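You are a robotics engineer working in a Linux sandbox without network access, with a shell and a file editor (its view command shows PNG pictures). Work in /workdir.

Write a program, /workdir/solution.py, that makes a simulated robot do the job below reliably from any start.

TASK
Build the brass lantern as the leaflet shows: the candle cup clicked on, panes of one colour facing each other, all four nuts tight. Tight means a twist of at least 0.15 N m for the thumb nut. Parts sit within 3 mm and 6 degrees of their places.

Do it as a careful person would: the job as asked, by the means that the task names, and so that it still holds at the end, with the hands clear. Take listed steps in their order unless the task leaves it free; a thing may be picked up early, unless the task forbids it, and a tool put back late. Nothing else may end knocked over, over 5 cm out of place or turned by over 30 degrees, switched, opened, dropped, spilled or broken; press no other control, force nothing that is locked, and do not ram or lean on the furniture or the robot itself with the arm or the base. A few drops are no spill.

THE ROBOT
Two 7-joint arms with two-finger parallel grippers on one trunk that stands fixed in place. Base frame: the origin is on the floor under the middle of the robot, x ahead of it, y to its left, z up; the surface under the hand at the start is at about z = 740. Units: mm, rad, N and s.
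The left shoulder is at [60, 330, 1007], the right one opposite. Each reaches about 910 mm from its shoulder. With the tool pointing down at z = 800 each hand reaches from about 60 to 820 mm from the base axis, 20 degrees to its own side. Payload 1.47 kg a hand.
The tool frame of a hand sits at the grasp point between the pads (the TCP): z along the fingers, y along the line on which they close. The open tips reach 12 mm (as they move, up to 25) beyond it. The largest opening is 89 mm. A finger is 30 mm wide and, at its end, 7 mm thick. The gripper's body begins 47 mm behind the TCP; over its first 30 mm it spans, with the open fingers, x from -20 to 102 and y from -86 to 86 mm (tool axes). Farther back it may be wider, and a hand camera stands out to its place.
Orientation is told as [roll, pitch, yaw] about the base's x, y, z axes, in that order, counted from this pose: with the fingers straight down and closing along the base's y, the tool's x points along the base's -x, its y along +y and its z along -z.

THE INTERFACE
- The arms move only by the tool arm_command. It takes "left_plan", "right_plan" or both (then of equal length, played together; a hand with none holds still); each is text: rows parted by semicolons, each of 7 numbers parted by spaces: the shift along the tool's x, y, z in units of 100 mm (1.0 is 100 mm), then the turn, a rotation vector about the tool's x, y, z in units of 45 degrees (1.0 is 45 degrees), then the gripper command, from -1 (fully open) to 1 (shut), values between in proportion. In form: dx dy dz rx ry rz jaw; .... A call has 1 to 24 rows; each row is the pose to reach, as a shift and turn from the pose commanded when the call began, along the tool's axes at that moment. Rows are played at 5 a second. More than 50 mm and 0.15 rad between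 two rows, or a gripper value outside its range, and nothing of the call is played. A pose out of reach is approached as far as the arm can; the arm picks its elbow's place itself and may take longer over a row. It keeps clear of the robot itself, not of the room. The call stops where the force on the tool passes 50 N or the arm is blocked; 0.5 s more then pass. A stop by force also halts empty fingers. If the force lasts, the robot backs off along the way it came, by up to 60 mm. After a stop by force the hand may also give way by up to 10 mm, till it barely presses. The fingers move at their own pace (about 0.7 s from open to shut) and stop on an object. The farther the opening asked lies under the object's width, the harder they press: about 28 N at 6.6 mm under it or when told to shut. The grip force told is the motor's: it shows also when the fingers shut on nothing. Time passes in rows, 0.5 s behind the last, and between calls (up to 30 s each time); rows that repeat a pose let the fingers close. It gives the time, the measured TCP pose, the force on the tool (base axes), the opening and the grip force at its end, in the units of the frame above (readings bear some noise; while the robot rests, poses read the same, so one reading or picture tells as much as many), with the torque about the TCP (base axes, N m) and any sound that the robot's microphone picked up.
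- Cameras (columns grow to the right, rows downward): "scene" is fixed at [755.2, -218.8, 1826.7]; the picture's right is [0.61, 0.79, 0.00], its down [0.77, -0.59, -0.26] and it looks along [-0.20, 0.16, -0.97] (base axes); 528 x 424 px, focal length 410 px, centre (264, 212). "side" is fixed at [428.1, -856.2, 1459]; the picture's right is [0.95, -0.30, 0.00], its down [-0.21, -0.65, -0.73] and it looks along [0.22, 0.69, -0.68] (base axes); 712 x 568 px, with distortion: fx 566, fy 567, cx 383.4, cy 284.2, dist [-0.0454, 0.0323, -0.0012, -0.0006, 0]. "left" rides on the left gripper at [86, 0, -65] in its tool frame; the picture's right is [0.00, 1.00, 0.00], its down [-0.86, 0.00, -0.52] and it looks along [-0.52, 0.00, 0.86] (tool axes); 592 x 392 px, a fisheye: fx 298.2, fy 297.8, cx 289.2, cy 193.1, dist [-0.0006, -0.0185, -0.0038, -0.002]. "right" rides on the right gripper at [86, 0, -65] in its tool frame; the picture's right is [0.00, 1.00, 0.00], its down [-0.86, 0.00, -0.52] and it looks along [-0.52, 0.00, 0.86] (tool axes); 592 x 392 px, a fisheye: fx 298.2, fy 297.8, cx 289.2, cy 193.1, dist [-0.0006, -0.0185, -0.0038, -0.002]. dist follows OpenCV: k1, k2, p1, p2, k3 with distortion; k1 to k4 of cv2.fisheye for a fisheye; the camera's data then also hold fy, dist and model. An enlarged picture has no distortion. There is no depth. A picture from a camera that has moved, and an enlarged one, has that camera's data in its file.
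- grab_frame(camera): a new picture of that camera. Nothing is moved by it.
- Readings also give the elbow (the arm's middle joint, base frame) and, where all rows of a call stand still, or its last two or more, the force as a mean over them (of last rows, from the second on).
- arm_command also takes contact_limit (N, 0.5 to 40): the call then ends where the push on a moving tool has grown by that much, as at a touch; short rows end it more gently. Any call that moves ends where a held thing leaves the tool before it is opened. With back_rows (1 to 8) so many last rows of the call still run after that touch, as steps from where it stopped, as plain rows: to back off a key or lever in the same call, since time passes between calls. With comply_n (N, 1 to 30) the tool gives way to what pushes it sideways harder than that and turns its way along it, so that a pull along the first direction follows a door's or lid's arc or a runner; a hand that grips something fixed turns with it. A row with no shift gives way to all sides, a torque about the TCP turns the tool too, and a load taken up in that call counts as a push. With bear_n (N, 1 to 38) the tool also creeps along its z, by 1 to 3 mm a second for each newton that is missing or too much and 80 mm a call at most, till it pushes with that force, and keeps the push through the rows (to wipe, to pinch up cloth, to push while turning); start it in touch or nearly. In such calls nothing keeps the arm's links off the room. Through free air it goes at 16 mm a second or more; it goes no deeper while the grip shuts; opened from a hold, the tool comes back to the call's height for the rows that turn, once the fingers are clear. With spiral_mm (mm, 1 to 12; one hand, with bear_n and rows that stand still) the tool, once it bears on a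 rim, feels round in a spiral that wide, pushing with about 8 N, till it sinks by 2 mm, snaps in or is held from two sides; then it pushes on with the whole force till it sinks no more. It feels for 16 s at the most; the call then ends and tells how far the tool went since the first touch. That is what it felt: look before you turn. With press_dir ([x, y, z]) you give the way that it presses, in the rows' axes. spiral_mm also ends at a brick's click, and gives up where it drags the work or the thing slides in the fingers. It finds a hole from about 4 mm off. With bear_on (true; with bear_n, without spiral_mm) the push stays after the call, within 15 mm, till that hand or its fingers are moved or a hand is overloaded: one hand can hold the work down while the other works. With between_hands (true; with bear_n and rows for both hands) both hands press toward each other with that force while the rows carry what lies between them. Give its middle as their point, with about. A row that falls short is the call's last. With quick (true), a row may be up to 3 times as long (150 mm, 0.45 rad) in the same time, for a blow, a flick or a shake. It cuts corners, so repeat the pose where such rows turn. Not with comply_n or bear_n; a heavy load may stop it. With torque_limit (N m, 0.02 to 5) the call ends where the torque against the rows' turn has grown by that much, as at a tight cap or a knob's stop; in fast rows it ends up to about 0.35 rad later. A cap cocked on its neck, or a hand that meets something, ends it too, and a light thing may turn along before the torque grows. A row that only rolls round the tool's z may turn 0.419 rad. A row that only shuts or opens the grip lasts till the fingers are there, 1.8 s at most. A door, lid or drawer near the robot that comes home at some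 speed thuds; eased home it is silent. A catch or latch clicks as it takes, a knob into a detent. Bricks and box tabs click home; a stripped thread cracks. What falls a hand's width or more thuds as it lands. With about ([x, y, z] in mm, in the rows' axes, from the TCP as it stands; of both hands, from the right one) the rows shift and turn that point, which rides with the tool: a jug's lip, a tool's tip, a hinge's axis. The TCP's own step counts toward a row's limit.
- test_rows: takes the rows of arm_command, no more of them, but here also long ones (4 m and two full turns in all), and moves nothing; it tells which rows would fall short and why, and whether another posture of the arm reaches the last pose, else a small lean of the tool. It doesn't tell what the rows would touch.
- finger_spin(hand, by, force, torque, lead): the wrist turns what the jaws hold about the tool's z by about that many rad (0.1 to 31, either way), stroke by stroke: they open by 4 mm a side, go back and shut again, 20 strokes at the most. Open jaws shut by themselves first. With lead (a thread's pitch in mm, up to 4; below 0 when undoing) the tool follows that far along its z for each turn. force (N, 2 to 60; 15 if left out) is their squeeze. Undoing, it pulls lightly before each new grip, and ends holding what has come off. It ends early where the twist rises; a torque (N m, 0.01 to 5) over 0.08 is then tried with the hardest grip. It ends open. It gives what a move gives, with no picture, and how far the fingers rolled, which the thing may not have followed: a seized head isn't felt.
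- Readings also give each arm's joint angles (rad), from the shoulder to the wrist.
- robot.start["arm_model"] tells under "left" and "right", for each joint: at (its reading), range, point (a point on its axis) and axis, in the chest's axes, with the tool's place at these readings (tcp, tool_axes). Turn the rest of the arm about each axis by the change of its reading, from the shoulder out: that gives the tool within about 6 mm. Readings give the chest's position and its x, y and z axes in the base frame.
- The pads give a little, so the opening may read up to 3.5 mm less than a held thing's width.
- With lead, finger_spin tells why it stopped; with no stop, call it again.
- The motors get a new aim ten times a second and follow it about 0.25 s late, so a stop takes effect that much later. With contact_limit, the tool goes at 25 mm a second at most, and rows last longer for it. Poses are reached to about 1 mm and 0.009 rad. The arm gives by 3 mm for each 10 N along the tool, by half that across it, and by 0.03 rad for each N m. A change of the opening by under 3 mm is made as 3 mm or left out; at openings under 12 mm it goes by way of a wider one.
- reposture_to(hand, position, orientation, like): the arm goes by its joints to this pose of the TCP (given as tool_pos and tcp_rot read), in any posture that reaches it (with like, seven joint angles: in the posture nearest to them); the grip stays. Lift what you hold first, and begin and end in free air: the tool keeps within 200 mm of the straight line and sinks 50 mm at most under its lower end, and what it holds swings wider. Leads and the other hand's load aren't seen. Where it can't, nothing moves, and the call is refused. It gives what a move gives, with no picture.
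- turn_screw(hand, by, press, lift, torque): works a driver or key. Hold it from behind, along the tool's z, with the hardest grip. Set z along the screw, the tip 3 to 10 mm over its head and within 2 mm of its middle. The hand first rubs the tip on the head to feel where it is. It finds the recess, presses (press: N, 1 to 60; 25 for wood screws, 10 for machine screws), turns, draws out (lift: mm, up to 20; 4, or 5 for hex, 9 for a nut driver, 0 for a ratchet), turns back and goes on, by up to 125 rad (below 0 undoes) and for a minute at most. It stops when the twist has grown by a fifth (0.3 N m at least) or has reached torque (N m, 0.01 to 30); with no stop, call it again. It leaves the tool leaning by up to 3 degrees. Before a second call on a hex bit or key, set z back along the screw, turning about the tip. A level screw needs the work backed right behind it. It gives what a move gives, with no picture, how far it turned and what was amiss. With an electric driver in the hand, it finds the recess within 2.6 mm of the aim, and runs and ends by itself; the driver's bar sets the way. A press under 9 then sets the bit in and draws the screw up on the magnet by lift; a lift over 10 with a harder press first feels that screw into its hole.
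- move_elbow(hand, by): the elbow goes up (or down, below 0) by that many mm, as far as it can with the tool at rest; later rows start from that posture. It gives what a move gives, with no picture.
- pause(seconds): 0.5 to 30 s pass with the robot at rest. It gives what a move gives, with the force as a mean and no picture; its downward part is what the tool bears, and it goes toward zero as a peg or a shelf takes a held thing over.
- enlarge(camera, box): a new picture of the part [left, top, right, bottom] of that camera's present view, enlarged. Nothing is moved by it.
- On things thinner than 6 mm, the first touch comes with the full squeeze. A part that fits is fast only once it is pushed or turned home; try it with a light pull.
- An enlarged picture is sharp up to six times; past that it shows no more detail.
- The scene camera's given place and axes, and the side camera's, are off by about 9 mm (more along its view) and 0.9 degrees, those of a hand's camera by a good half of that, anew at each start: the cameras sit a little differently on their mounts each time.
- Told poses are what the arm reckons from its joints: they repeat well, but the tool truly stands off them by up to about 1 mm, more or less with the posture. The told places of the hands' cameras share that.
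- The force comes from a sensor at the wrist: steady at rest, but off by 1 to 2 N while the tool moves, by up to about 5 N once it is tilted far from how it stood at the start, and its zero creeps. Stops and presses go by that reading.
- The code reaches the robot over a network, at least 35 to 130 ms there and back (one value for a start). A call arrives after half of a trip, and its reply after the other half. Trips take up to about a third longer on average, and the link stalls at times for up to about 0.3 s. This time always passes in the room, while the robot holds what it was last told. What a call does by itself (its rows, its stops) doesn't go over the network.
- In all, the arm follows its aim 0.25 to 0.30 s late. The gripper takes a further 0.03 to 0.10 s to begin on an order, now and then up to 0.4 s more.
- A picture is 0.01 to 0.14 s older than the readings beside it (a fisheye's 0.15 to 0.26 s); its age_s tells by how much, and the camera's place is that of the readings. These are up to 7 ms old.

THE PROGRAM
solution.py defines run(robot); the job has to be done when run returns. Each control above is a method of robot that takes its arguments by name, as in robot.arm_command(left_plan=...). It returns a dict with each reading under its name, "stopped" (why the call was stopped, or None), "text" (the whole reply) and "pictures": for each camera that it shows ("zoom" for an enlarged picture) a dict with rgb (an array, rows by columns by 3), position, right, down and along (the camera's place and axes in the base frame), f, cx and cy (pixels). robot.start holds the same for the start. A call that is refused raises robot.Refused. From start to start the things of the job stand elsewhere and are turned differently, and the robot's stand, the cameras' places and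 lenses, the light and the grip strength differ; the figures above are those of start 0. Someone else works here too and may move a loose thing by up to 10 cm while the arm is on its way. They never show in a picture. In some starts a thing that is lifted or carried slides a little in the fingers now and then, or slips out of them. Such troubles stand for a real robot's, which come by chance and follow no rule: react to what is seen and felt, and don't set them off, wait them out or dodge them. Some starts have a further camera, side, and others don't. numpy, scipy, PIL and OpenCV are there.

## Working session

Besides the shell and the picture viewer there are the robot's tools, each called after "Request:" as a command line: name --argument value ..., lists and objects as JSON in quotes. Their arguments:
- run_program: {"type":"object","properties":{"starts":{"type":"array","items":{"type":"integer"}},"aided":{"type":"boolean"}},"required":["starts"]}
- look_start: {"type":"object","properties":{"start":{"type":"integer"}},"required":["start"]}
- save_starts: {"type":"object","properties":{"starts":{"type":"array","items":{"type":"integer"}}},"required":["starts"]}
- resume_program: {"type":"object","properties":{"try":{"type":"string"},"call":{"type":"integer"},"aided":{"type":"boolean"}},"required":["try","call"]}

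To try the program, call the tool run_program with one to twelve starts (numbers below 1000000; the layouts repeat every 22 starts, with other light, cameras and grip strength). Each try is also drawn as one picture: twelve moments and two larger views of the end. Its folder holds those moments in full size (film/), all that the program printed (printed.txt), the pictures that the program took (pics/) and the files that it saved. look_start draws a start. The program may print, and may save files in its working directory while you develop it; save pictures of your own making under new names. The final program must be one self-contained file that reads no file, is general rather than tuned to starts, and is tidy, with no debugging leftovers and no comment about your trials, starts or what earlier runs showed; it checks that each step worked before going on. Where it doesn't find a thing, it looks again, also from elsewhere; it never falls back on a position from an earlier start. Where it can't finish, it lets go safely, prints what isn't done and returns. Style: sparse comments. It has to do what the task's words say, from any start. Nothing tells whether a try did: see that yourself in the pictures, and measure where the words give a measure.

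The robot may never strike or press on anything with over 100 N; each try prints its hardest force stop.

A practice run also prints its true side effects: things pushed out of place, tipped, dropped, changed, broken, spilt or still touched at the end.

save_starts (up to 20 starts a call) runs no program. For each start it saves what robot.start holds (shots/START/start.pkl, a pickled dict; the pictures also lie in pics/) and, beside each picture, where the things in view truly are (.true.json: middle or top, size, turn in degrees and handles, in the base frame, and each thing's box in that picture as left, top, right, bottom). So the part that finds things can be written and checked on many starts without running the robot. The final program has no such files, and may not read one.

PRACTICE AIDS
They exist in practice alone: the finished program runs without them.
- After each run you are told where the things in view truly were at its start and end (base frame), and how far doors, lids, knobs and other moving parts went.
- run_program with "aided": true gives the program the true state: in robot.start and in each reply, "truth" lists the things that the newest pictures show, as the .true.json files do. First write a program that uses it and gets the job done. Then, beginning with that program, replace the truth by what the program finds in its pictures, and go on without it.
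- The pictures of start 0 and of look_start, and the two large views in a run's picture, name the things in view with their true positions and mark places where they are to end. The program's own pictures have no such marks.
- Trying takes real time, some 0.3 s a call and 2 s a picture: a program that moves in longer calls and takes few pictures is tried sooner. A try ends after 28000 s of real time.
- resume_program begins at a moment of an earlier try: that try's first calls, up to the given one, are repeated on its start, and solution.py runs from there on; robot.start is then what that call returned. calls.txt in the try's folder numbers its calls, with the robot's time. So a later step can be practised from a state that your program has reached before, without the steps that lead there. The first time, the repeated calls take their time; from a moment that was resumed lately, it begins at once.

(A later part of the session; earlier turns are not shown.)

```bash
cd /workdir; cat src/d_fit.py src/e_hand.py
```

```text
# ---------------------------------------------------------------- pictures

LENS_TILT = 31.2 * DEG
LENS = frame((86, 0, -65), np.array([[0, 1, 0], [-np.cos(LENS_TILT), 0, -np.sin(LENS_TILT)],
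                                     [-np.sin(LENS_TILT), 0, np.cos(LENS_TILT)]]).T)


def told_pose(picture):
    return rigid(frame(picture["position"], np.array([picture["right"], picture["down"], picture["along"]]).T))


class View:
    """A hand camera's picture; lens is the camera's told pose on the tool, mount its true one relative to that."""

    def __init__(self, picture, lens, mount, opening=89.0, table=None):
        self.rgb = np.ascontiguousarray(picture["rgb"])
        self.focal = np.array([picture["f"], picture.get("fy", picture["f"])])
        self.centre = np.array([picture["cx"], picture["cy"]]) - 0.5
        self.dist = picture["dist"] if picture.get("model") == "fisheye" else None
        self.told = told_pose(picture)
        self.tool, self.pose = self.told @ inv(lens), self.told @ mount
        self.table, self.fingers = table, [(finger_shape(round(opening)), self.tool)]
        self.maps = {}

    @property
    def eye(self):
        return self.pose[:3, 3]

    def bend(self, angle):
        return 1 + angle ** 2 * np.polyval(self.dist[::-1], angle ** 2)

    def project(self, points):
        v = (points - self.eye) @ self.pose[:3, :3]
        if self.dist is None:
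            return v[..., :2] / np.maximum(v[..., 2:], 1e-3) * self.focal + self.centre
        r = np.hypot(v[..., :1], v[..., 1:2]) + 1e-9
        angle = np.minimum(np.arctan2(r, v[..., 2:]), 1.4)
        return v[..., :2] / r * angle * self.bend(angle) * self.focal + self.centre

    def rays(self, pixels):
        """Directions in the camera's axes."""
        x = (pixels - self.centre) / self.focal
        if self.dist is None:
            return unit(np.c_[x, np.ones(len(x))])
        angle = r = norm(x, axis=1, keepdims=True)
        for _ in range(10):
            angle = r / self.bend(angle)
        return np.c_[unit(x) * np.sin(angle), np.cos(angle)]

    def inside(self, pixels, margin=3):
        within = ((pixels > margin) & (pixels < np.array(self.rgb.shape[1::-1]) - 1 - margin)).all(-1)
        return within if self.dist is None else within & (norm(pixels - self.centre, axis=-1) < 0.97 * self.focal[0])

    def silhouette(self, shape, pose):
        mask = np.zeros(self.rgb.shape[:2], np.uint8)
        for _, _, corners in shape.solids:
            cv2.fillConvexPoly(mask, cv2.convexHull(self.project(apply(pose, corners)).round().astype(np.int32)), 1)
        return cv2.dilate(mask, np.ones((5, 5), np.uint8)) > 0

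    def image(self, level):
        if level not in self.maps:
            self.maps[level] = (cv2.pyrDown(self.image(level - 1)) if level
                                else cv2.GaussianBlur(self.rgb.astype(np.float32), (0, 0), 0.7))
        return self.maps[level]

    def grain(self, level):
        """Edge direction per pixel, as a doubled angle whose length saturates with contrast."""
        if ("grain", level) not in self.maps:
            gx, gy = (cv2.Sobel(self.image(level), cv2.CV_32F, *d, scale=1 / 8) for d in ((1, 0), (0, 1)))
            xx, xy, yy = (gx * gx).sum(2), (gx * gy).sum(2), (gy * gy).sum(2)
            field = np.dstack([xx - yy, 2 * xy]) / (xx + yy + 60)[..., None]
            self.maps["grain", level] = cv2.GaussianBlur(field, (0, 0), 0.6)
        return self.maps["grain", level]

    def ignoring(self, shape, pose):
        """A copy of the view in which the shape's edges count for nothing."""
        view, pixels = copy(self), Edges(self, shape, pose, most=5000).pixels
        view.maps = {("grain", level): self.grain(level).copy() for level in range(5)}
        for level, pixel in product(range(5), pixels):
            cv2.circle(view.maps["grain", level], (pixel / 2 ** level).round().astype(int), 1 + (level == 0), 0, -1)
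        return view


def lookup(image, pixels):
    flat = pixels.astype(np.float32).reshape(len(pixels), -1, 2)
    values = cv2.remap(image, flat, None, cv2.INTER_LINEAR, borderMode=cv2.BORDER_REPLICATE)
    return values.reshape(pixels.shape[:-1] + image.shape[2:])


class Edges:
    """The edge points of a shape that a view shows, and how they move when the shape does."""

    def __init__(self, view, shape, pose, others=(), most=400):
        self.view = view
        eye = apply(inv(pose), view.eye)
        sight = eye - shape.points
        left, right = (sight * shape.left).sum(1) > 0, (sight * shape.right).sum(1) > 0
        index = np.flatnonzero(np.where(shape.smooth, left ^ right, left | right))
        points = apply(pose, shape.points[index])
        pixels = view.project(points)
        step = view.project(points + 0.1 * shape.tangents[index] @ pose[:3, :3].T) - pixels
        keep = np.flatnonzero(view.inside(pixels))
        length = np.cumsum(norm(step[keep], axis=1))
        if len(keep):
            stride = max(length[-1] / most, np.percentile(np.diff(length, prepend=0), 80))
            keep = keep[np.diff(length // stride, prepend=-1) > 0]
        keep = keep[~shape.hides(eye, shape.points[index[keep]])]
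        self.whole = len(keep)
        ray = apply(pose, shape.middle) - view.eye
        for other, where in [*view.fingers, *others]:
            offset = apply(where, other.middle) - view.eye
            if len(keep) and norm(np.cross(offset, unit(ray))) < other.radius + shape.radius:
                back = inv(where)
                keep = keep[~other.hides(apply(back, view.eye), apply(back, points[keep]))]
        self.index, self.points, self.pixels = index[keep], points[keep], pixels[keep]
        self.along = unit(step[keep])
        self.across = self.along[:, ::-1] * [1, -1]
        self.rate = np.stack([view.project(self.points + 0.1 * a) - self.pixels for a in (X, Y, Z)], 2) / 0.1
        self.scale = np.median(norm(self.rate, axis=(1, 2))) / 2 ** 0.5 if len(keep) else 1.0

    def motion(self, pivot):
        """Pixel shift per step along, and per turn about, the axes of the pivot frame."""
        swing = np.cross((self.points - pivot[:3, 3])[:, None], self.rate)
        return np.concatenate([self.rate @ pivot[:3, :3], swing @ pivot[:3, :3]], 2)

    def level(self, blur):
        return int(np.clip(np.round(np.log2(blur * self.scale)), 0, 4))

    def agreement(self, blur, pixels=None):
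        level = self.level(blur)
        field = lookup(self.view.grain(level), (self.pixels[None] if pixels is None else pixels) / 2 ** level)
        nx, ny = self.across.T
        return field[..., 0] * (nx * nx - ny * ny) + field[..., 1] * (2 * nx * ny)

    def offsets(self, reach):
        """Signed pixel distances to the likeliest edge across each point, and a trust in each."""
        level = self.level(reach / 4)
        size = 2 ** level
        reach = max(reach * self.scale / size, 1.5)
        steps = np.arange(-np.ceil(reach) - 2, np.ceil(reach) + 2.1, 0.5)
        grid = (self.pixels[:, None, None] / size + steps[:, None, None] * self.across[:, None, None]
                + np.array([-1.5, 0, 1.5])[:, None] * self.along[:, None, None])
        profile = lookup(self.view.image(level), grid).mean(2)
        slope = norm(profile[:, 2:] - profile[:, :-2], axis=2)
        before, middle, after = slope[:, :-2], slope[:, 1:-1], slope[:, 2:]
        steps = steps[2:-2]
        trust = middle ** 2 / (middle ** 2 + 36) * ((middle >= before) & (middle > after))
        merit = trust * middle ** 0.25 * np.exp(-(steps / reach) ** 2)
        best = np.arange(len(merit)), merit.argmax(1)
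        fine = 0.25 * (after[best] - before[best]) / np.maximum(2 * middle[best] - before[best] - after[best], 1e-6)
        return (steps[best[1]] + np.clip(fine, -0.5, 0.5)) * size, trust[best]


class Fit:
    """Fits a shape's pose to views. spread: the prior's deviations along and about the pivot's axes."""

    def __init__(self, shape, pose, views, others, spread, pivot=None):
        self.shape, self.views, self.others = shape, views, others
        self.spread = np.array(spread, float) * [1, 1, 1, DEG, DEG, DEG]
        self.pivot = frame(apply(pose, shape.middle)) if pivot is None else pivot
        self.first, self.step = pose, np.zeros(6)
        self.score = 0.0

    @property
    def pose(self):
        return self.pivot @ frame(self.step[:3], rot(self.step[3:])) @ inv(self.pivot) @ self.first

    def edges(self, most):
        found = [Edges(view, self.shape, self.pose, self.others, most) for view in self.views]
        pivot = self.pivot @ shift(*self.step[:3])
        return [(e, e.motion(pivot)) for e in found if len(e.index) > 5]

    def search(self, blur, count=1200):
        """Random search over the prior's range, narrowing round the best few."""
        edges = self.edges(160)
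        if not edges:
            return self
        width = np.minimum(2.5 * self.spread, 1e3)
        fine = np.minimum(self.spread, blur * np.r_[1, 1, 1, [1.5 / self.shape.radius] * 3])
        tries = RANDOM.uniform(-1, 1, (count, 6)) * width - self.step
        tries[0] = 0
        for blur, width in ((blur, fine), (blur / 2, fine / 2), (blur / 3, fine / 4), (blur / 4, fine)):
            score = sum(e.agreement(blur, e.pixels + (m @ tries.T).transpose(2, 0, 1)).sum(1) for e, m in edges)
            score /= sum(len(e.index) for e, _ in edges)
            score -= 0.003 * (((self.step + tries) / (self.spread + 1e-9)) ** 2).sum(1)
            best = tries[np.argsort(-score)[:12]]
            tries = np.vstack([best, np.repeat(best, 24, 0) + RANDOM.normal(size=(288, 6)) * width])
        self.step, self.score = self.step + best[0], score.max()
        return self

    def refine(self, reaches=(1.5, 1.0, 0.6, 0.4)):
        for reach in reaches:
            rows, misses, trusts = [], [], []
            for e, motion in self.edges(500):
                offset, trust = e.offsets(reach)
                noise = 0.4 + 0.25 * reach * e.scale
                rows.append((e.across[:, :, None] * motion).sum(1) * self.spread / noise)
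                misses.append(offset / noise)
                trusts.append(trust)
            if not rows:
                self.score = 0.0
                return self
            rows, misses, trusts = np.vstack(rows), np.concatenate(misses), np.concatenate(trusts)
            now, change = self.step / (self.spread + 1e-12), np.zeros(6)
            for _ in range(6):
                weight = 0.25 * trusts / (1 + (misses - rows @ change) ** 2 / 2) ** 2
                normal = rows.T @ (rows * weight[:, None]) + np.eye(6)
                change = np.linalg.solve(normal, rows.T @ (weight * misses) - now)
            self.step = self.step + change * self.spread
            self.doubt = np.sqrt(np.diag(inv(normal))) * self.spread
        edges = [e for e, _ in self.edges(500)]
        enough = max(sum(len(e.index) for e in edges), 0.4 * sum(e.whole for e in edges), 30)
        self.score = sum(e.agreement(0.3).sum() for e in edges) / enough
        return self


# ---------------------------------------------------------------- hands

DOWN = np.diag([1.0, -1.0, -1.0])
WIDEST = 88.9


def tool_pose(p, swing, lean=(0, 0, 0)):
    """Fingers down and the camera towards the heading swing, then leant by a level rotation vector."""
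    return frame(p, rot(lean) @ rot(Z * swing) @ DOWN)


def swing_and_lean(T, near):
    lean = between(-Z, T[:3, 2])
    return near + wrap(heading(rot(-lean) @ T[:3, 0]) - near), lean


class Mishap(Exception):
    """Something that a new look and another try may put right; part is a thing whose place is in doubt."""

    def __init__(self, text, part=None):
        super().__init__(text)
        self.part = part


class NoWay(Mishap):
    """No grasp takes the part from where it is to where it is wanted."""


class Hand:
    def __init__(self, robot, name, readings):
        self.robot, self.name, self.readings = robot, name, readings
        self.side = 1 if name == "left" else -1
        self.shoulder = np.array(readings["chest position"]) + robot.start["arm_model"][name]["point"][0]
        self.camera = robot.start["pictures"][name]
        self.lenses = [inv(self.pose) @ told_pose(self.camera)]
        self.mount, self.table = np.eye(4), None
        self.width, self.load, self.grasp, self.tare = WIDEST, None, None, 0.0
        self.aim, self.drift, self.role = self.pose, 1.0, "working"

    def call(self, control, **arguments):
        reply = getattr(self.robot, control)(**arguments)
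        self.readings.update(reply)
        return reply

    def read(self, what):
        return np.array(self.readings[f"{self.name}_{what}"], float)

    @property
    def pose(self):
        R = Rotation.from_euler("xyz", self.read("tcp_rot")).as_matrix() @ np.diag([-1.0, 1, -1])
        return frame(self.read("tool_pos"), R)

    @property
    def opening(self):
        return float(self.read("opening"))

    @property
    def lens(self):
        return rigid(np.mean(self.lenses, 0))

    @property
    def in_hand(self):
        return inv(self.grasp.pose)

    def wound(self, outward):
        """Whether a joint is on its way to its stop, or would be if the arm reached outward."""
        base, lean, upper, _, forearm, bend, _ = self.read("joint angles")
        return max(abs(base) - 0.4, abs(upper) - 0.4, abs(forearm)) > 1.8 or bend < -0.3 or (
            outward and lean < 0 and abs(upper) > 0.45)

    def bearing(self, T):
        return heading(T[:3, 3] - self.shoulder)

    def posture(self, T):
        """With the elbow up: the reach to spare in mm, the wrist's bend and roll, and the forearm's twist."""
        z = T[..., :3, 2]
        forearm = flange = T[..., :3, 3] - 247 * z - self.shoulder
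        for _ in range(3):
            out = unit(forearm - dot(forearm, z)[..., None] * z)
            wrist = flange - 76 * out
            reach, way = norm(wrist, axis=-1, keepdims=True), unit(wrist)
            drop = np.arccos(np.minimum((351 ** 2 + reach ** 2 - 298 ** 2) / (702 * reach), 1)) + 12.75 * DEG
            forearm = np.cos(drop) * way - np.sin(drop) * unit(Z - way * way[..., 2:])
        roll = np.arctan2(dot(out, T[..., :3, 1]), dot(out, T[..., :3, 0]))
        bend = dot(forearm, z)
        twist = dot(unit(z - bend[..., None] * forearm), unit(forearm * forearm[..., 2:] - Z))
        return 649 - reach[..., 0], np.arccos(np.clip(bend, -1, 1)), roll, np.arccos(np.clip(twist, -1, 1))

    def strain(self, T):
        """How awkward a pose is; infinite if the arm can't take it."""
        spare, bend, roll, twist = self.posture(T)
        lean = np.arccos(np.clip(-T[..., 2, 2], -1, 1))
        cost = (lean ** 2 + 0.3 * (np.maximum(40 - spare, 0) / 30) ** 2 + 2 * np.maximum(0.45 - bend, 0)
                + 0.02 * roll ** 2 + 0.3 * np.maximum(abs(roll) - 2, 0) + 0.5 * np.maximum(twist - 1.1, 0))
        possible = (spare > 5) & (abs(roll) < 2.55) & (abs(bend - 1.2) < 1) & (twist < 1.6) & (lean < 1.4)
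        return np.where(possible, cost, np.inf)

    def within_reach(self, T):
        for _ in range(40):
            if self.posture(T)[0] > 8:
                break
            T = frame(5 * unit((self.shoulder - T[:3, 3]) * [1, 1, 0])) @ T
        return T

    def path(self, goals, stride, sweep, start=None):
        """Poses through the goals; the wrist never rolls across its end stop."""
        last = self.aim if start is None else start
        _, _, _, _, forearm, _, wrist = self.read("joint angles")
        roll = self.posture(last)[2] if start is not None or abs(forearm) > 1.2 else self.side * wrist
        swing, lean = swing_and_lean(last, self.bearing(last) + roll)
        poses = []
        for goal in goals:
            to_swing, to_lean = swing_and_lean(goal, self.bearing(goal) + self.posture(goal)[2])
            way = goal[:3, 3] - last[:3, 3]
            count = int(1.25 * max(norm(way) / stride, (abs(to_swing - swing) + norm(to_lean - lean)) / sweep)) + 1
            for t in np.arange(1, count + 1) / count:
                t -= 0.25 * np.sin(2 * np.pi * t) / (2 * np.pi)
                poses.append(tool_pose(last[:3, 3] + way * t, swing + (to_swing - swing) * t, lean + (to_lean - lean) * t))
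            last, swing, lean = goal, to_swing, to_lean
        return poses

    def rows(self, poses):
        steps = [inv(self.aim) @ T for T in poses]
        jaw = np.clip(1 - 2 * self.width / WIDEST, -1, 1)
        text = ";".join(" ".join(f"{v:.5f}" for v in (*s[:3, 3] / 100, *rotvec(s) / (np.pi / 4), jaw)) for s in steps)
        return {self.name + "_plan": text}

    def play(self, poses, **options):
        stopped = self.call("arm_command", **self.rows(poses), **options)["stopped"]
        miss = inv(poses[-1]) @ self.pose
        if not stopped and norm(miss[:3, 3]) + 100 * norm(rotvec(miss)) > 8 + norm(self.read("force")):
            stopped = "fell short"
        self.aim, self.drift = (self.pose, 1.0) if stopped else (poses[-1], self.drift)
        return stopped

    def settle(self):
        """Rows count from the commanded pose, which is never told; at rest in free air the measured one shows it."""
        miss = inv(self.aim) @ self.pose
        self.aim = self.aim @ frame(self.drift * miss[:3, 3], rot(self.drift * rotvec(miss)))
        self.drift = max(self.drift / (1 + self.drift), 0.25)

    def move(self, *goals, stride=45, sweep=0.14, still=1, **options):
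        """Goes through the goals; tells why it was stopped, if it was."""
        poses = self.path(goals, stride, sweep)
        poses += poses[-1:] * still
        for part in np.array_split(np.array(poses), -(-len(poses) // 24)):
            stopped = self.play(part, **options)
            if stopped:
                return stopped
        if still:
            self.settle()
        return None

    def grip(self, width):
        self.width = width
        self.play([self.aim])
        return self.opening

    def act(self, control, **arguments):
        """A control that moves this hand by itself."""
        reply = self.call(control, hand=self.name, **arguments)
        self.aim, self.drift = self.pose, 1.0
        return reply

    def unwind(self):
        """Takes up the plainest posture, high over the hand's own side of the table."""
        for bearing in (0.25, 0.6):
            position = self.shoulder + rot(Z * self.side * bearing) @ (560, 0, 45)
            with suppress(self.robot.Refused):
                return self.act("reposture_to", position=position.tolist(), like=[-bearing, 0.3, 0, 2.2, 0, 1.4, 0],
                                orientation=[0, 0, wrap(self.side * bearing + np.pi)])["stopped"]
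        return None

    def outlook(self, T):
        """The view from a tool pose, for its geometry only."""
        right, down, along, position = (T @ LENS)[:3].T
        return View(dict(self.camera, position=position, right=right, down=down, along=along), LENS, self.mount)

    def picture(self, points=None, margin=8):
        """The camera's whole view, or an enlarged one of the given points."""
        if points is None:
            picture = self.call("grab_frame", camera=self.name)["pictures"][self.name]
        else:
            pixels = self.outlook(self.pose).project(np.asarray(points))
            size = np.array(self.camera["rgb"].shape[1::-1])
            low, high = np.clip(pixels.min(0) - margin, 0, size - 60), np.clip(pixels.max(0) + margin, 60, size)
            grow = np.maximum(60 - (high - low), 0) / 2
            box = [int(v) for v in (*np.maximum(low - grow, 0), *np.minimum(high + grow, size))]
            picture = self.call("enlarge", camera=self.name, box=box)["pictures"]["zoom"]
        self.lenses.append(inv(self.pose) @ told_pose(picture))
        return View(picture, self.lens, self.mount, self.opening, self.table)


def calibrate(views, lens):
    """The camera's mount, from the open fingers' outline and from features that the views have in common."""
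    mean = copy(views[0])
    mean.rgb = np.mean([view.rgb for view in views], 0).astype(np.uint8)
    mean.pose, mean.fingers, mean.maps = lens, [], {}
    fingers = Fit(finger_outline(), np.eye(4), [mean], [], (6, 5, 7, 0.6, 0.6, 0.6), frame()).search(5, 4000).search(2).refine()
    seen, told = (inv(lens) @ fingers.pose)[:3, 3], inv(lens)[:3, 3]

    sift = cv2.SIFT_create(contrastThreshold=0.02, enable_precise_upscale=True)
    features, pairs = [], []
    for view in views:
        keys, looks = sift.detectAndCompute(cv2.cvtColor(view.rgb, cv2.COLOR_RGB2GRAY), None)
        features.append((np.array([key.pt for key in keys]), looks))
    for i, (pixels, looks) in enumerate(features):
        for j, (pixels2, looks2) in enumerate(features[:i]):
            matches = [(a.queryIdx, a.trainIdx) for a, b in cv2.BFMatcher().knnMatch(looks, looks2, k=2)
                       if a.distance < 0.8 * b.distance]
            a, b = np.array(matches, int).reshape(-1, 2).T
            moved = norm(pixels[a] - pixels2[b], axis=1) > 4
            pairs.append((i, j, views[i].rays(pixels[a[moved]]), views[j].rays(pixels2[b[moved]])))

    def misses(x):
        poses = [view.told @ frame(x[:3] + d[:3], rot(x[3:6] + d[3:])) for view, d in zip(views, x[6:].reshape(-1, 6))]
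        out = []
        for i, j, a, b in pairs:
            a, b, base = a @ poses[i][:3, :3].T, b @ poses[j][:3, :3].T, poses[j][:3, 3] - poses[i][:3, 3]
            one, two = np.cross(base, a), np.cross(base, b)
            out.append(300 * (one * b).sum(1) / np.sqrt((one ** 2 + two ** 2).sum(1)))
        return np.concatenate(out)

    def cost(x, noise):
        miss = misses(x) / noise
        held = (x[:3] + rot(x[3:6]) @ seen - told) / 0.2 * (fingers.score > 0.6)
        return np.r_[np.sign(miss) * np.sqrt(np.log1p(miss ** 2)), x / prior, held]

    prior = np.r_[5, 5, 5, 0.01, 0.01, 0.01, np.tile([0.5, 0.5, 0.5, 0.001, 0.001, 0.001], len(views))]
    x = np.zeros(len(prior))
    for noise in (5, 1.5, 0.6):
        x = least_squares(cost, x, x_scale=prior, args=(noise,), max_nfev=15).x
    mount = frame(x[:3], rot(x[3:6]))
    mean.pose = lens @ mount
    fingers = Fit(finger_outline(), np.eye(4), [mean], [], (1, 1, 1, 0.05, 0.05, 0.05), frame()).search(1).refine()
    return inv(lens) @ inv(fingers.pose) @ lens @ mount if fingers.score > 0.6 else mount
```

```bash
cd /workdir; cat src/f_find.py src/g_plan.py
```

```text
# ---------------------------------------------------------------- finding things

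# How each kind can rest: (tilt, the turn about the vertical after which it looks the same), in degrees.
RESTS = {
    "foot": [(0, 90)], "lantern": [(0, 360)], "roof": [(0, 90)],
    "cup": [(0, 0), (180, 0), (90, 360)], "candle": [(0, 0), (90, 360)], "post": [(0, 90), (90, 180)],
    "panel": [(0, 180), (90, 180)], "pane": [(0, 180), (90, 180)], "nut": [(0, 0), (90, 360), (143.6, 360)],
}
ROUND, SHEETS, TRAYS = ("cup", "candle", "nut"), ("panel", "pane"), ("board", "rack")
WORK_AREA = np.array([(440, -720), (900, 580)], float)


class Part:
    """A loose part is propped if it leans on others. One in the lantern has a seat, in the foot's frame,
    and stands by rise over it; the cup and the nuts are home only once they are fast."""

    def __init__(self, kind, colour, pose=np.eye(4), shape=None):
        self.kind, self.colour, self.pose, self.shape = kind, colour, pose, shape or SHAPES[kind]
        self.score, self.propped, self.seat, self.rise, self.fast = 0.0, False, None, 0.0, False

    def at(self, pose):
        return Part(self.kind, self.colour, pose, self.shape)

    @property
    def middle(self):
        return apply(self.pose, self.shape.middle)

    @property
    def corners(self):
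        return apply(self.pose, self.shape.corners)

    @property
    def home(self):
        return self.seat is not None and self.rise == 0 and (self.fast or self.kind not in ("cup", "nut"))

    @property
    def flipped(self):
        return self.pose @ frame(self.shape.middle) @ turn(X, np.pi) @ frame(-self.shape.middle)

    @property
    def gripped(self):
        """The pose once the fingers have shut: a sheet that leans in its slot straightens."""
        normal = self.pose[:3, 1]
        if self.kind not in SHEETS or self.propped or abs(normal[2]) > 0.2:
            return self.pose
        up = unit(Z - normal * normal[2])
        base = self.middle + up * (BOARD + 7 - self.middle[2]) / up[2]
        return frame(base, rot(between(up, Z))) @ frame(-base) @ self.pose

    @property
    def stances(self):
        """The poses in which a sheet can stand in a slot at the origin; every other one is on end."""
        return [shift(z=(self.shape.middle[2], 44)[quarter % 2]) @ turn(Z, face) @ turn(Y, quarter * np.pi / 2)
                @ frame(-self.shape.middle) for face in (0, np.pi) for quarter in range(4)]

    @property
    def twins(self):
        """The poses that describe the part equally well; sheets and posts have no top end of their own."""
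        return [T for T in (self.pose, self.flipped) if T[2, 2] > -0.5] if self.kind in (*SHEETS, "post") else [self.pose]

    def distance(self, points):
        return self.shape.distance(apply(inv(self.pose), points))

    def fit(self, views, others, spread, pivot=None):
        """A fit to the views; spread is along and about the pivot's axes, upright ones if none is given."""
        if pivot is None:
            pivot = frame(self.middle) @ turn(Z, heading(self.pose[:3, 0]))
        spread = np.array(spread, float)
        if self.kind in ROUND:
            spread[3:][abs(self.pose[:3, 2] @ pivot[:3, :3]) > 0.9] = 0
        hiding = [(part.shape, part.pose) for part in others if part is not self]
        return Fit(self.shape, self.pose, views, hiding, spread, pivot)


def resting(part, tilt, yaw):
    """The pose that has the part's middle over the origin and its lowest point at height 0."""
    T = turn(Z, yaw * DEG) @ turn(X, tilt * DEG) @ shift(*-part.shape.middle)
    return shift(z=-apply(T, part.shape.corners)[:, 2].min()) @ T


def rests(part):
    if part.kind in TRAYS:
        return [resting(part, 0, yaw) for yaw in range(-20, 21, 2)]
    step = min(400 / part.shape.radius, 24)
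    return [resting(part, tilt, yaw) for tilt, period in RESTS[part.kind] for yaw in np.arange(0, period or 1, step)]


def table_colour(views):
    grid = np.mgrid[500:820:8, -600:500:8, TABLE:TABLE + 1].reshape(3, -1).T
    pixels = [view.project(grid) for view in views]
    seen = np.vstack([lookup(view.image(0), p[view.inside(p)]) for view, p in zip(views, pixels)])
    seen = seen[np.argsort((seen[:, 0] + 8) / (seen[:, 1] + 8))]
    return np.median(seen[len(seen) // 20:len(seen) // 3], 0)


def colours(rgb, table):
    """Which pixels have which colour, judged against the table's own."""
    r, g, b = np.moveaxis(np.log((rgb + 8) / (table + 8)), -1, 0)
    warm, red = r - b, r - g
    return {
        "brass": (warm > 1.08) & (red < 0.27 + 0.22 * warm) & (red > 0.12 + 0.17 * warm),
        "orange": (warm > 0.8) & (red > 0.3 + 0.21 * warm) & (r > -0.05),
        "dark": (warm > 0.5) & (red > 0.2 + 0.27 * warm) & (r < -0.1),
        "white": (warm > 0.25) & (warm < 0.68) & (red < 0.08 + 0.5 * warm) & (r > 0.1),
        "blue": (warm < 0.55) & (red > 0.09 + 0.5 * warm),
        "wood": (warm > 0.68) & (warm < 1.08) & (red < 0.2 + 0.3 * warm),
        "table": (abs(warm) < 0.17) & (abs(red - 0.5 * warm) < 0.07),
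    }


class Survey:
    """For each point of a grid over the table, the share of the views that show each colour there."""
    STEP, RISE = 3, 6

    def __init__(self, views, area):
        self.views = views
        (x0, y0), (x1, y1) = area
        self.grid = np.moveaxis(np.mgrid[x0:x1:self.STEP, y0:y1:self.STEP], 0, -1)
        self.layers, self.labels = {}, []
        for view in views:
            masks = colours(view.image(0), view.table)
            self.names = list(masks)
            label = np.select(list(masks.values()), range(2, len(masks) + 2), 1).astype(np.uint8)
            label[~view.inside(np.moveaxis(np.indices(label.shape)[::-1], 0, -1))] = 0
            label[view.silhouette(*view.fingers[0])] = 0
            self.labels.append(label)

    def level(self, z):
        return max(round((z - TABLE - 2) / self.RISE), 0)

    def share(self, colour, level):
        if level not in self.layers:
            points = np.dstack([self.grid, np.full(self.grid.shape[:2], TABLE + 2 + level * self.RISE)])
            seen = np.array([cv2.remap(label, view.project(points).astype(np.float32), None, cv2.INTER_NEAREST)
                             for view, label in zip(self.views, self.labels)])
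            count = np.float32(0.7) + (seen > 0).sum(0, np.float32)
            self.layers[level] = {name: (seen == i + 2).sum(0, np.float32) / count for i, name in enumerate(self.names)}
        return self.layers[level][colour]

    def covered(self, parts, margin):
        """The cells of the grid that lie under or near the parts."""
        mask = np.zeros(self.grid.shape[:2], np.uint8)
        for part in parts:
            mask |= self.cells(part.corners)
        return cv2.distanceTransform(1 - mask, cv2.DIST_L2, 5) <= margin / self.STEP

    def table_outline(self):
        """The corners of the table, as far as the views show it."""
        top = cv2.morphologyEx((self.share("table", 0) > 0.5).astype(np.uint8), cv2.MORPH_OPEN, np.ones((5, 5), np.uint8))
        return cv2.convexHull(self.grid[top > 0].astype(np.float32))[:, 0]

    def cells(self, outline):
        mask = np.zeros(self.grid.shape[:2], np.uint8)
        cells = np.round((outline[:, :2] - self.grid[0, 0]) / self.STEP).astype(np.int32)
        return cv2.fillConvexPoly(mask, cv2.convexHull(cells[:, ::-1].copy()), 1)

    def table_top(self, outline, parts):
        """Places on the table, and how far each is from its edge and from things that are no part of the job."""
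        top = (self.share("table", 0) > 0.3) | self.covered(parts, 30)
        top = cv2.morphologyEx(top.astype(np.uint8), cv2.MORPH_CLOSE, np.ones((9, 9), np.uint8))
        margins = cv2.distanceTransform(np.pad(top * self.cells(outline), 1), cv2.DIST_L2, 5)[1:-1:2, 1:-1:2] * self.STEP
        places = self.grid[::2, ::2][margins > 0]
        return np.c_[places, np.full(len(places), TABLE)], margins[margins > 0]

    def match(self, shape, shares, pose):
        """How well the colour fills the part's outline, and stops there, at each place of the grid."""
        points = apply(pose, shape.points[np.linspace(0, len(shape.points) - 1, 61).astype(int)])
        outward = points - apply(pose, shape.middle)
        total = 0
        for weight, probes in ((1, points - 2.5 * unit(outward)), (-0.7, points + 7 * unit(outward * [1, 1, 0]))):
            for probe in probes:
                cells = -np.round(probe[:2] / self.STEP).astype(int)
                total = total + weight * np.roll(shares(self.level(probe[2])), cells, (0, 1))
        return total / len(points)

    def find(self, sample, count, known, outline):
        """Sightings of parts like the sample that are not among the known ones, till so many are sure."""
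        poses = [shift(z=TABLE if sample.kind in TRAYS else TABLE + 5) @ pose for pose in rests(sample)]
        free = ~self.covered([part for part in known if part.colour == sample.colour], 5)
        shares = lru_cache(lambda level: self.share(sample.colour, level) * free)
        matches = np.array([self.match(sample.shape, shares, pose) for pose in poses])
        best = matches.max(0) * free * self.cells(outline) * np.interp(self.grid[..., 0], (810, 920), (1, 0.4))
        found = []
        for _ in range(count + 12):
            cell = np.unravel_index(best.argmax(), best.shape)
            if best[cell] < 0.06 or sum(part.score > 0.38 + 0.5 * best[cell] for part in found) >= count:
                break
            near = norm(self.grid - self.grid[cell], axis=2)
            scores, places = matches[:, near < 10], self.grid[near < 10]
            guesses = [sample.at(shift(*places[scores[i].argmax()]) @ poses[i])
                       for i in np.argsort(-scores.max(1))[:None if sample.kind in ROUND else 4]]
            part = self.confirm(guesses, known + found)
            if part:
                part.score += 0.5 * best[cell]
                found.append(part)
                best[self.covered([part], 6)] = 0
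            best[near < 18] = 0
        return sorted(found, key=lambda part: -part.score)

    def unexplained(self, colour, known):
        """The shares of a colour at all levels, leaving out what the known parts show or hide."""
        rest = copy(self)
        rest.layers, rest.labels = {}, [label.copy() for label in self.labels]
        for (view, label), part in product(zip(self.views, rest.labels), known):
            if part.kind not in TRAYS:
                label[view.silhouette(part.shape, part.pose) & ((label != self.names.index(colour) + 2) | (part.colour == colour))] = 0
        return np.dstack([rest.share(colour, level) for level in range(self.level(TABLE + 230))])

    def tumbled(self, sample, hints, known, outline):
        """Parts like the sample in any pose, as when one leans on others; hints are parts found at rest."""
        volume, spacing = self.unexplained(sample.colour, known), np.array([self.STEP, self.STEP, self.RISE])
        origin, shape = np.r_[self.grid[0, 0], TABLE + 2], sample.shape
        points = shape.points[np.linspace(0, len(shape.points) - 1, 61).astype(int)] - shape.middle
        probes = np.vstack([points - 2.5 * unit(points), points + 7 * unit(points)])

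        def match(places, turns):
            at = places[:, None] + probes @ turns.transpose(0, 2, 1)
            shares = map_coordinates(volume, np.moveaxis((at - origin) / spacing, -1, 0), order=1, mode="nearest")
            return shares @ np.repeat((1, -0.7), 61) / 61 - 0.03 * np.maximum(TABLE - 1 - at[:, :61, 2].min(1), 0)

        peaks = gaussian_filter(np.maximum(volume - 0.4, 0), shape.radius / 4 / spacing) * self.cells(outline)[..., None]
        guesses = [hint.pose for hint in hints]
        for _ in range(4):
            place = origin + spacing * np.unravel_index(peaks.argmax(), peaks.shape)
            peaks[norm(self.grid - place[:2], axis=2) < shape.radius + 10] = 0
            if len(self.showing(place)) > 2:
                guesses += [T @ shift(*-shape.middle) for T in swarm(match, place, shape.radius)]
        found, lean = [], min(250 / shape.radius, 8)
        for guess in map(sample.at, guesses):
            views = self.showing(guess.middle)
            fit = guess.fit(views, known, (3, 3, 3, lean, lean, lean), guess.pose @ frame(shape.middle))
            part = sample.at(fit.search(2.5, 600).refine((2.5, 1.5, 1)).pose)
            part.score = fit.score + 0.5 * match(part.middle[None], part.pose[None, :3, :3])[0] - 0.06
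            part.score, part.propped = part.score - 0.03 * max(sunk(part, known) - 2.5, 0), True
            if fit.score > 0.25 and len(views) > 2:
                found.append(part)
        return found

    def showing(self, point, within=np.inf):
        """The nearest views that have the point in them."""
        views = [view for view in self.views if view.inside(view.project(point), 15) and norm(view.eye - point) < within]
        return sorted(views, key=lambda view: norm(view.eye - point))[:5]

    def confirm(self, guesses, known):
        guesses = [guess for guess in guesses if not any(overlap(guess, part) for part in known)]
        if not guesses:
            return None
        part = likeliest(guesses, self.showing(guesses[0].middle), known, (2.5, 1.5, 1))
        return part if part.score > 0.2 else None


def swarm(match, place, radius, groups=8, size=300):
    """Well matching poses near a place; the groups narrow down apart, so that look-alike poses survive."""
    turns = Rotation.from_quat(RANDOM.normal(size=(groups * size, 4)))
    places = place + RANDOM.normal(size=(groups * size, 3)) * radius / 5
    for width in np.geomspace(radius / 6, 0.6, 14):
        order = np.argsort(-match(places, turns.as_matrix()).reshape(groups, size))
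        parents = np.repeat(order[:, :size // 30] + size * np.arange(groups)[:, None], 30)
        noise = RANDOM.normal(size=(len(parents), 6)) * width
        noise[::30] = 0
        places, turns = places[parents] + noise[:, :3], Rotation.from_rotvec(noise[:, 3:] * 2 / radius) * turns[parents]
    return [frame(p, R) for p, R in zip(places[::size], turns.as_matrix()[::size])]


def ground(points, known):
    """The height of the table, or of the board or rack on it, under each point."""
    level = np.array(points) * [1, 1, 0] + [0, 0, TABLE + 4]
    height = np.full(len(level), TABLE)
    for tray in known:
        if tray.kind in TRAYS:
            size = tray.shape.corners.max(0)[:2]
            height[(abs(apply(inv(tray.pose), level)[:, :2]) < size).all(1)] = BOARD
    return height


def sunk(part, known):
    return (ground(part.corners, known) - part.corners[:, 2]).max() if part.kind not in TRAYS else 0


def likeliest(guesses, views, known, reaches):
    """Sets each guess on the ground and fits it; one that lies across an edge may lean."""
    fits = []
    for guess in guesses:
        heights = ground(guess.corners, known) if guess.kind not in TRAYS else np.array([TABLE])
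        across = np.ptp(heights) > 0
        if not across or abs(sunk(guess, known)) > 2.5:
            guess.pose = shift(z=heights.mean() - guess.corners[:, 2].min()) @ guess.pose
        lean = 220 / guess.shape.radius if across else 2.5 if guess.kind in SHEETS else 1
        turned = min(200 / guess.shape.radius, 8)
        fits.append(guess.fit(views, known, (3, 3, 3 if across else 1, lean, lean, turned)).search(reaches[0], 400))
    parts = []
    for fit in sorted(fits, key=lambda fit: -fit.score)[:4]:
        part = guesses[0].at(fit.refine(reaches).pose)
        if part.kind in TRAYS:
            part.pose = shift(*part.pose[:2, 3], TABLE) @ turn(Z, heading(part.pose[:3, 0]))
        free = not any(overlap(part, other) for other in known)
        part.score = free * (fit.score - 0.03 * max(abs(sunk(part, known)) - 2.5, 0))
        parts.append(part)
    return max(parts, key=lambda part: part.score)


def overlap(a, b):
    if b.kind == "board" and a.kind in ("nut", "cup"):
        return norm(apply(inv(b.pose), a.middle)[:2] - RING) < 16
    if norm(a.middle - b.middle) > a.shape.radius + b.shape.radius or (a.kind in TRAYS) != (b.kind in TRAYS):
        return False
    points = a.middle + 0.7 * (apply(a.pose, a.shape.points[::5]) - a.middle)
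    return (b.distance(points) < (-1 if b.kind == "foot" else 1)).mean() > 0.15


STOCK = {("board", "wood"): 1, ("rack", "wood"): 1, ("foot", "brass"): 1, ("roof", "brass"): 1, ("post", "dark"): 4,
         ("candle", "white"): 1, ("pane", "blue"): 2, ("pane", "orange"): 2, ("panel", "brass"): 4,
         ("cup", "brass"): 1, ("nut", "brass"): 4}
LOOKALIKES = ("cup", "nut")


# ---------------------------------------------------------------- planning

# A way to grip a part: the place between the fingers, with z towards the wrist and y the closing direction; the
# width there; the turns about z and y; how far the fingertips reach past the place, and stand aside of it; a cost.
Hold = namedtuple("Hold", "place width step pitches reaches asides cost")
Grasp = namedtuple("Grasp", "pose width opening")
ANY = (*range(-160, 161, 10), -5, 5)
ON_END = turn(X, np.pi / 2)
ON_FACE = [turn(X, side * np.pi / 2) @ shift(z=1.5) for side in (1, -1)]


def sheet_holds(height, depth):
    """By the faces at the top, by the faces at an end, and across the edges where the sheet lies flat."""
    return ([Hold(shift(z=height - depth), 3, 180, ANY, (depth, depth - 6), (0, 7, -7), 0)]
            + [Hold(shift(x, 0, height / 2), 3, 180, range(0, 360, 15), (4,), (0,), 0.6) for x in (-34, 34)]
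            + [Hold(shift(x, 0, height / 2) @ face, height, 180, (0, 20, -20, 35, -35, 45, -45, 55, -55), (0,), (15, -15),
                    0.5 + abs(x) / 100) for x in (-22, 0, 22) for face in ON_FACE])


HOLDS = {
    "cup": [Hold(shift(z=19), 27, 15, ANY, (7, 4), (0, 7, -7), 0),
            Hold(shift(z=5), 38, 15, range(0, 360, 15), (6, 2), (0, 7, -7), 0.8)],
    "candle": [Hold(shift(z=46), 21, 15, ANY, (12, 7, 3), (0, 7, -7), 0),
               Hold(shift(z=16), 21, 30, range(0, 360, 15), (7,), (0,), 1)],
    "post": [Hold(shift(z=96), 18, 90, ANY, (14, 7, 2), (0, 7, -7), 0),
             Hold(shift(z=55), 18, 90, range(0, 360, 15), (6, 0), (0,), 1)],
    "panel": sheet_holds(36, 9), "pane": sheet_holds(72, 12),
    "roof": [Hold(shift(z=58), 24, 15, (0, 5, -5, 10, -10, 20, -20), (9,), (0,), 0)],
    "nut": [Hold(shift(z=18), 24.8, 15, ANY, (9, 6, 3), (0, 3.5, -3.5, 7, -7), 0),
            Hold(shift(z=16.5) @ ON_END, 33, 180, range(0, 360, 10), (7, 4), (0, 7, -7), 1)],
}


@lru_cache(maxsize=None)
def grasps(kind):
    """Tool poses in the part's own frame, with the widths, openings and costs that go with them."""
    poses, facts = [], []
    for hold in HOLDS[kind]:
        arounds = np.array([hold.place @ tool_pose((0, 0, 0), angle * DEG) for angle in range(0, 360, hold.step)])
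        for pitch, reach, aside in product(hold.pitches, hold.reaches, hold.asides):
            turned = arounds @ turn(Y, pitch * DEG) @ shift(aside, 0, reach - tip_depth(hold.width))
            fits = gripper_shape(round(hold.width + 2)).distance(apply(inv(turned[0]), SHAPES[kind].points)).min() > 0
            if fits and (abs(pitch) >= 30 or not aside or hold.cost):
                for room, cramped in ((30, 0), (16, 0.2), (8, 0.45)) if hold.width < 5 else ((16, 0), (8, 0.25)):
                    cost = hold.cost + 0.03 * (hold.reaches[0] - reach) + 0.015 * abs(aside) + cramped
                    poses.append(turned)
                    facts += [(hold.width, round(max(hold.width + room, 13)), cost)] * len(turned)
    return np.vstack(poses), *np.array(facts).T


def released(width, opening):
    return round(min(opening, width + 16))


def alike(kind, pose):
    """The poses in which the part is just as well placed."""
    step = 15 if kind in ROUND else 180 if kind in SHEETS else 90
    return [pose @ turn(Z, angle * DEG) for angle in range(0, 360, step)]


def clearance(shape, pose, parts):
    """Roughly the gap between a shape and the parts; the ground may come a little nearer."""
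    points = apply(pose, shape.hull)
    gap = points[:, 2].min() - TABLE + 1.5
    for part in parts:
        near = points[norm(points - part.middle, axis=1) < part.shape.radius + 30]
        if len(near) and near[:, 2].min() < part.corners[:, 2].max() + 40:
            theirs = apply(inv(pose) @ part.pose, part.shape.hull)
            gap = min(gap, min(part.distance(near).min(), shape.distance(theirs).min()) + 1.5 * (part.kind in TRAYS))
    return gap


def approach_room(opening, pose, parts):
    """The least gap that the open gripper has on its way in."""
    room = np.inf
    for back in np.linspace(0, HOVER, 5):
        if room > 1.5:
            room = min(room, clearance(gripper_shape(round(opening)), pose @ shift(z=-back), parts))
    return room


def lowest(poses, widths):
    """The height of the gripper's lowest point at each pose."""
    heights = np.zeros(poses.shape[:-2])
    for width in np.unique(widths):
        corners = gripper_shape(round(width)).corners
        rows = poses[..., widths == width, 2, :]
        heights[..., widths == width] = (rows[..., :3] @ corners[ConvexHull(corners).vertices].T).min(-1) + rows[..., 3]
    return heights


def plan(hand, part, targets, rises, parts, allowed=None, extra=0.0, tries=0):
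    """The easiest (cost, grasp, target) that takes the part to one of the targets, or None.

    rises: the heights over the target at which the hand has to be able to hold it.
    allowed tells which grasps may be used, extra is each target's own cost.
    After failed tries it asks for more room and adds a random cost, so as to go another way."""
    held, others, targets = hand.load is part, [other for other in parts if other is not part], np.array(targets)
    poses, widths, openings, costs = (np.array([v]) for v in (*hand.grasp, 0.0)) if held else grasps(part.kind)
    picks = part.gripped @ poses
    usable = allowed(poses) if allowed else np.ones(len(poses), bool)
    if not held:
        usable &= (abs(picks[:, 2, 1]) < 0.7) & (lowest(picks, widths) > ground(part.corners, parts).min() + 1)
        costs = costs + np.maximum.reduce([hand.strain(T) for T in (picks, picks @ shift(z=-HOVER), shift(z=LIFT) @ picks)])
    index = np.flatnonzero(usable & np.isfinite(costs))
    places = targets[:, None] @ poses[index]
    possible = (abs(places[..., 2, 1]) < 0.2) & (places[..., 2, 2] < -0.15)
    possible &= lowest(places, widths[index]) > ground(targets[:, :3, 3], parts)[:, None] + 1
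    totals = np.full(possible.shape, np.inf)
    totals[possible] = np.maximum.reduce([hand.strain(shift(z=rise) @ places[possible]) for rise in (0, *rises)])
    totals += costs[index] + np.reshape(extra, (-1, 1)) + 0.15 * tries * RANDOM.random(len(index))

    @lru_cache(maxsize=None)
    def room_to_pick(i):
        return 10 if held else approach_room(openings[i], picks[i], parts)

    @lru_cache(maxsize=None)
    def hidden(i):
        eye = (picks[i] @ shift(z=-HOVER) @ LENS)[:3, 3]
        points = apply(part.pose, part.shape.points[::len(part.shape.points) // 40])
        return np.any([other.shape.hides(*(apply(inv(other.pose), p) for p in (eye, points))) for other in others
                       if norm(other.middle - part.middle) < 200] + [np.zeros(len(points))], 0).mean()

    best, checks = None, 0
    for flat in np.argsort(totals, axis=None):
        k, j = np.unravel_index(flat, totals.shape)
        i = index[j]
        if not totals[k, j] < (best[0] if best else np.inf) or checks + room_to_pick.cache_info().currsize > 900:
            break
        room, shape = room_to_pick(i), gripper_shape(released(widths[i], openings[i]))
        for rise in (0, 25):
            if room >= 2.5:
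                room, checks = min(room, clearance(shape, shift(z=rise) @ places[k, j], others)), checks + 1
        if room >= 2.5:
            cost = totals[k, j] + 0.1 * (1 + tries) * max(5 - room, 0) + 1.5 * max(hidden(i) - 0.3, 0) * (not held)
            if not best or cost < best[0]:
                best = cost, Grasp(poses[i], widths[i], round(openings[i])), targets[k]
    return best


def pushes(hands, part, parts):
    """The level strokes (hand, first pose, step, strain) for which the shut fingers and the part have room.

    The fingertips push the part from behind; a sheet they draw along by its face, and it trails round the rack's holders."""
    others, fingers, sheet = [other for other in parts if other is not part], gripper_shape(0), part.kind in SHEETS
    obstacles = [other for other in others if not (sheet and other.kind in TRAYS)]
    points = apply(part.pose, part.shape.hull) - part.middle
    snug = min(clearance(part.shape, shift(z=1) @ part.pose, obstacles), 1) - 1.5
    axis = next((other.pose[:3, 0] for other in others if sheet and other.kind == "rack"), part.pose[:3, 2])
    for angle in heading(axis) + np.arange(0, 360, 22.5) * DEG:
        way = rot(Z * angle) @ X
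        steps = list(takewhile(lambda step: clearance(part.shape, frame(step + Z) @ part.pose, obstacles) > snug,
                               np.outer(np.arange(10, 161, 10), way)))[1::2]
        lane = points[abs(points @ np.cross(Z, way)) < 16]
        rear = (lane @ way).min()
        for hand, quarter, lean, option in product(hands, range(4), (0, 25), range(2)) if steps else ():
            if sheet:
                tips = part.middle + 1.5 * Z + part.pose[:3, 0] * np.sign(part.pose[:3, 0] @ way) * (22, 0)[option]
            else:
                tips = part.middle + (rear - (21, 14)[quarter % 2]) * way
                tips[2] = max(tips[2] + lane[lane @ way < rear + 4, 2].min() + (-3, 1)[option], TABLE - 1)
            first = tool_pose(tips, angle + quarter * np.pi / 2, lean * DEG * np.cross(rot(Z * hand.bearing(frame(tips))) @ X, Z))
            first = first @ shift(z=-tip_depth(0))
            first = shift(z=tips[2] - apply(first, fingers.corners)[:, 2].min()) @ first
            if np.isfinite(hand.strain(first)) and clearance(fingers, shift(z=2.5) @ first, others if sheet else parts) > 2.5:
                for step in takewhile(lambda step: clearance(fingers, frame(step + 2.5 * Z) @ first, others) > 2.5, steps):
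                    yield hand, first, step, hand.strain(first) + hand.strain(frame(step) @ first) + 0.8 * option


def viewpoint(at, swing, raised, distance=320):
    """The tool pose whose camera looks at a place on the table."""
    T = tool_pose((0, 0, 0), swing * DEG) @ turn(Y, raised * DEG)
    camera = T @ LENS
    return frame(np.array([*at[:2], TABLE]) - distance * camera[:3, 2] - camera[:3, 3], T[:3, :3])


def lookouts(hand, foot):
    """Tool poses on the hand's own side from which its camera sees the lantern and what is held over it."""
    scene = apply(foot, [(x, y, z) for x, y in 1.3 * RODS for z in (0, 230)])
    found = []
    for around, roll, aside, up in product(range(70, 121, 10), range(-90, 91, 15), (-25, 0, 25), (0, 12)):
        back = rot(Z * hand.side * around * DEG) @ rot(-Y * 36 * DEG)
        camera = frame(foot[:3, 3] + 130 * Z + 420 * back[:, 0], back @ np.array([Y, -Z, -X]).T)
        T = camera @ turn(Z, roll * DEG) @ turn(Y, aside * DEG) @ turn(X, -up * DEG) @ inv(LENS)
        view = hand.outlook(T)
        pixels = view.project(scene)
        if view.inside(pixels, 5).all() and pixels[:, 1].max() < 280 and norm((T - foot)[:2, 3]) > 260:
            found.append(T)
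    return np.array(found)


HOVER, LIFT = 55, 35
VIEWPOINTS = {
    "right": [((640, -300), -100, 10), ((660, -480), -20, 22), ((690, -330), 0, 35), ((640, -380), 90, 10),
              ((660, -140), 30, 28), ((650, -30), -60, 15)],
    "left": [((640, 280), 100, 10), ((660, 380), 10, 22), ((690, 250), 0, 35), ((640, 280), -90, 10),
             ((660, 60), -30, 28)],
}
```

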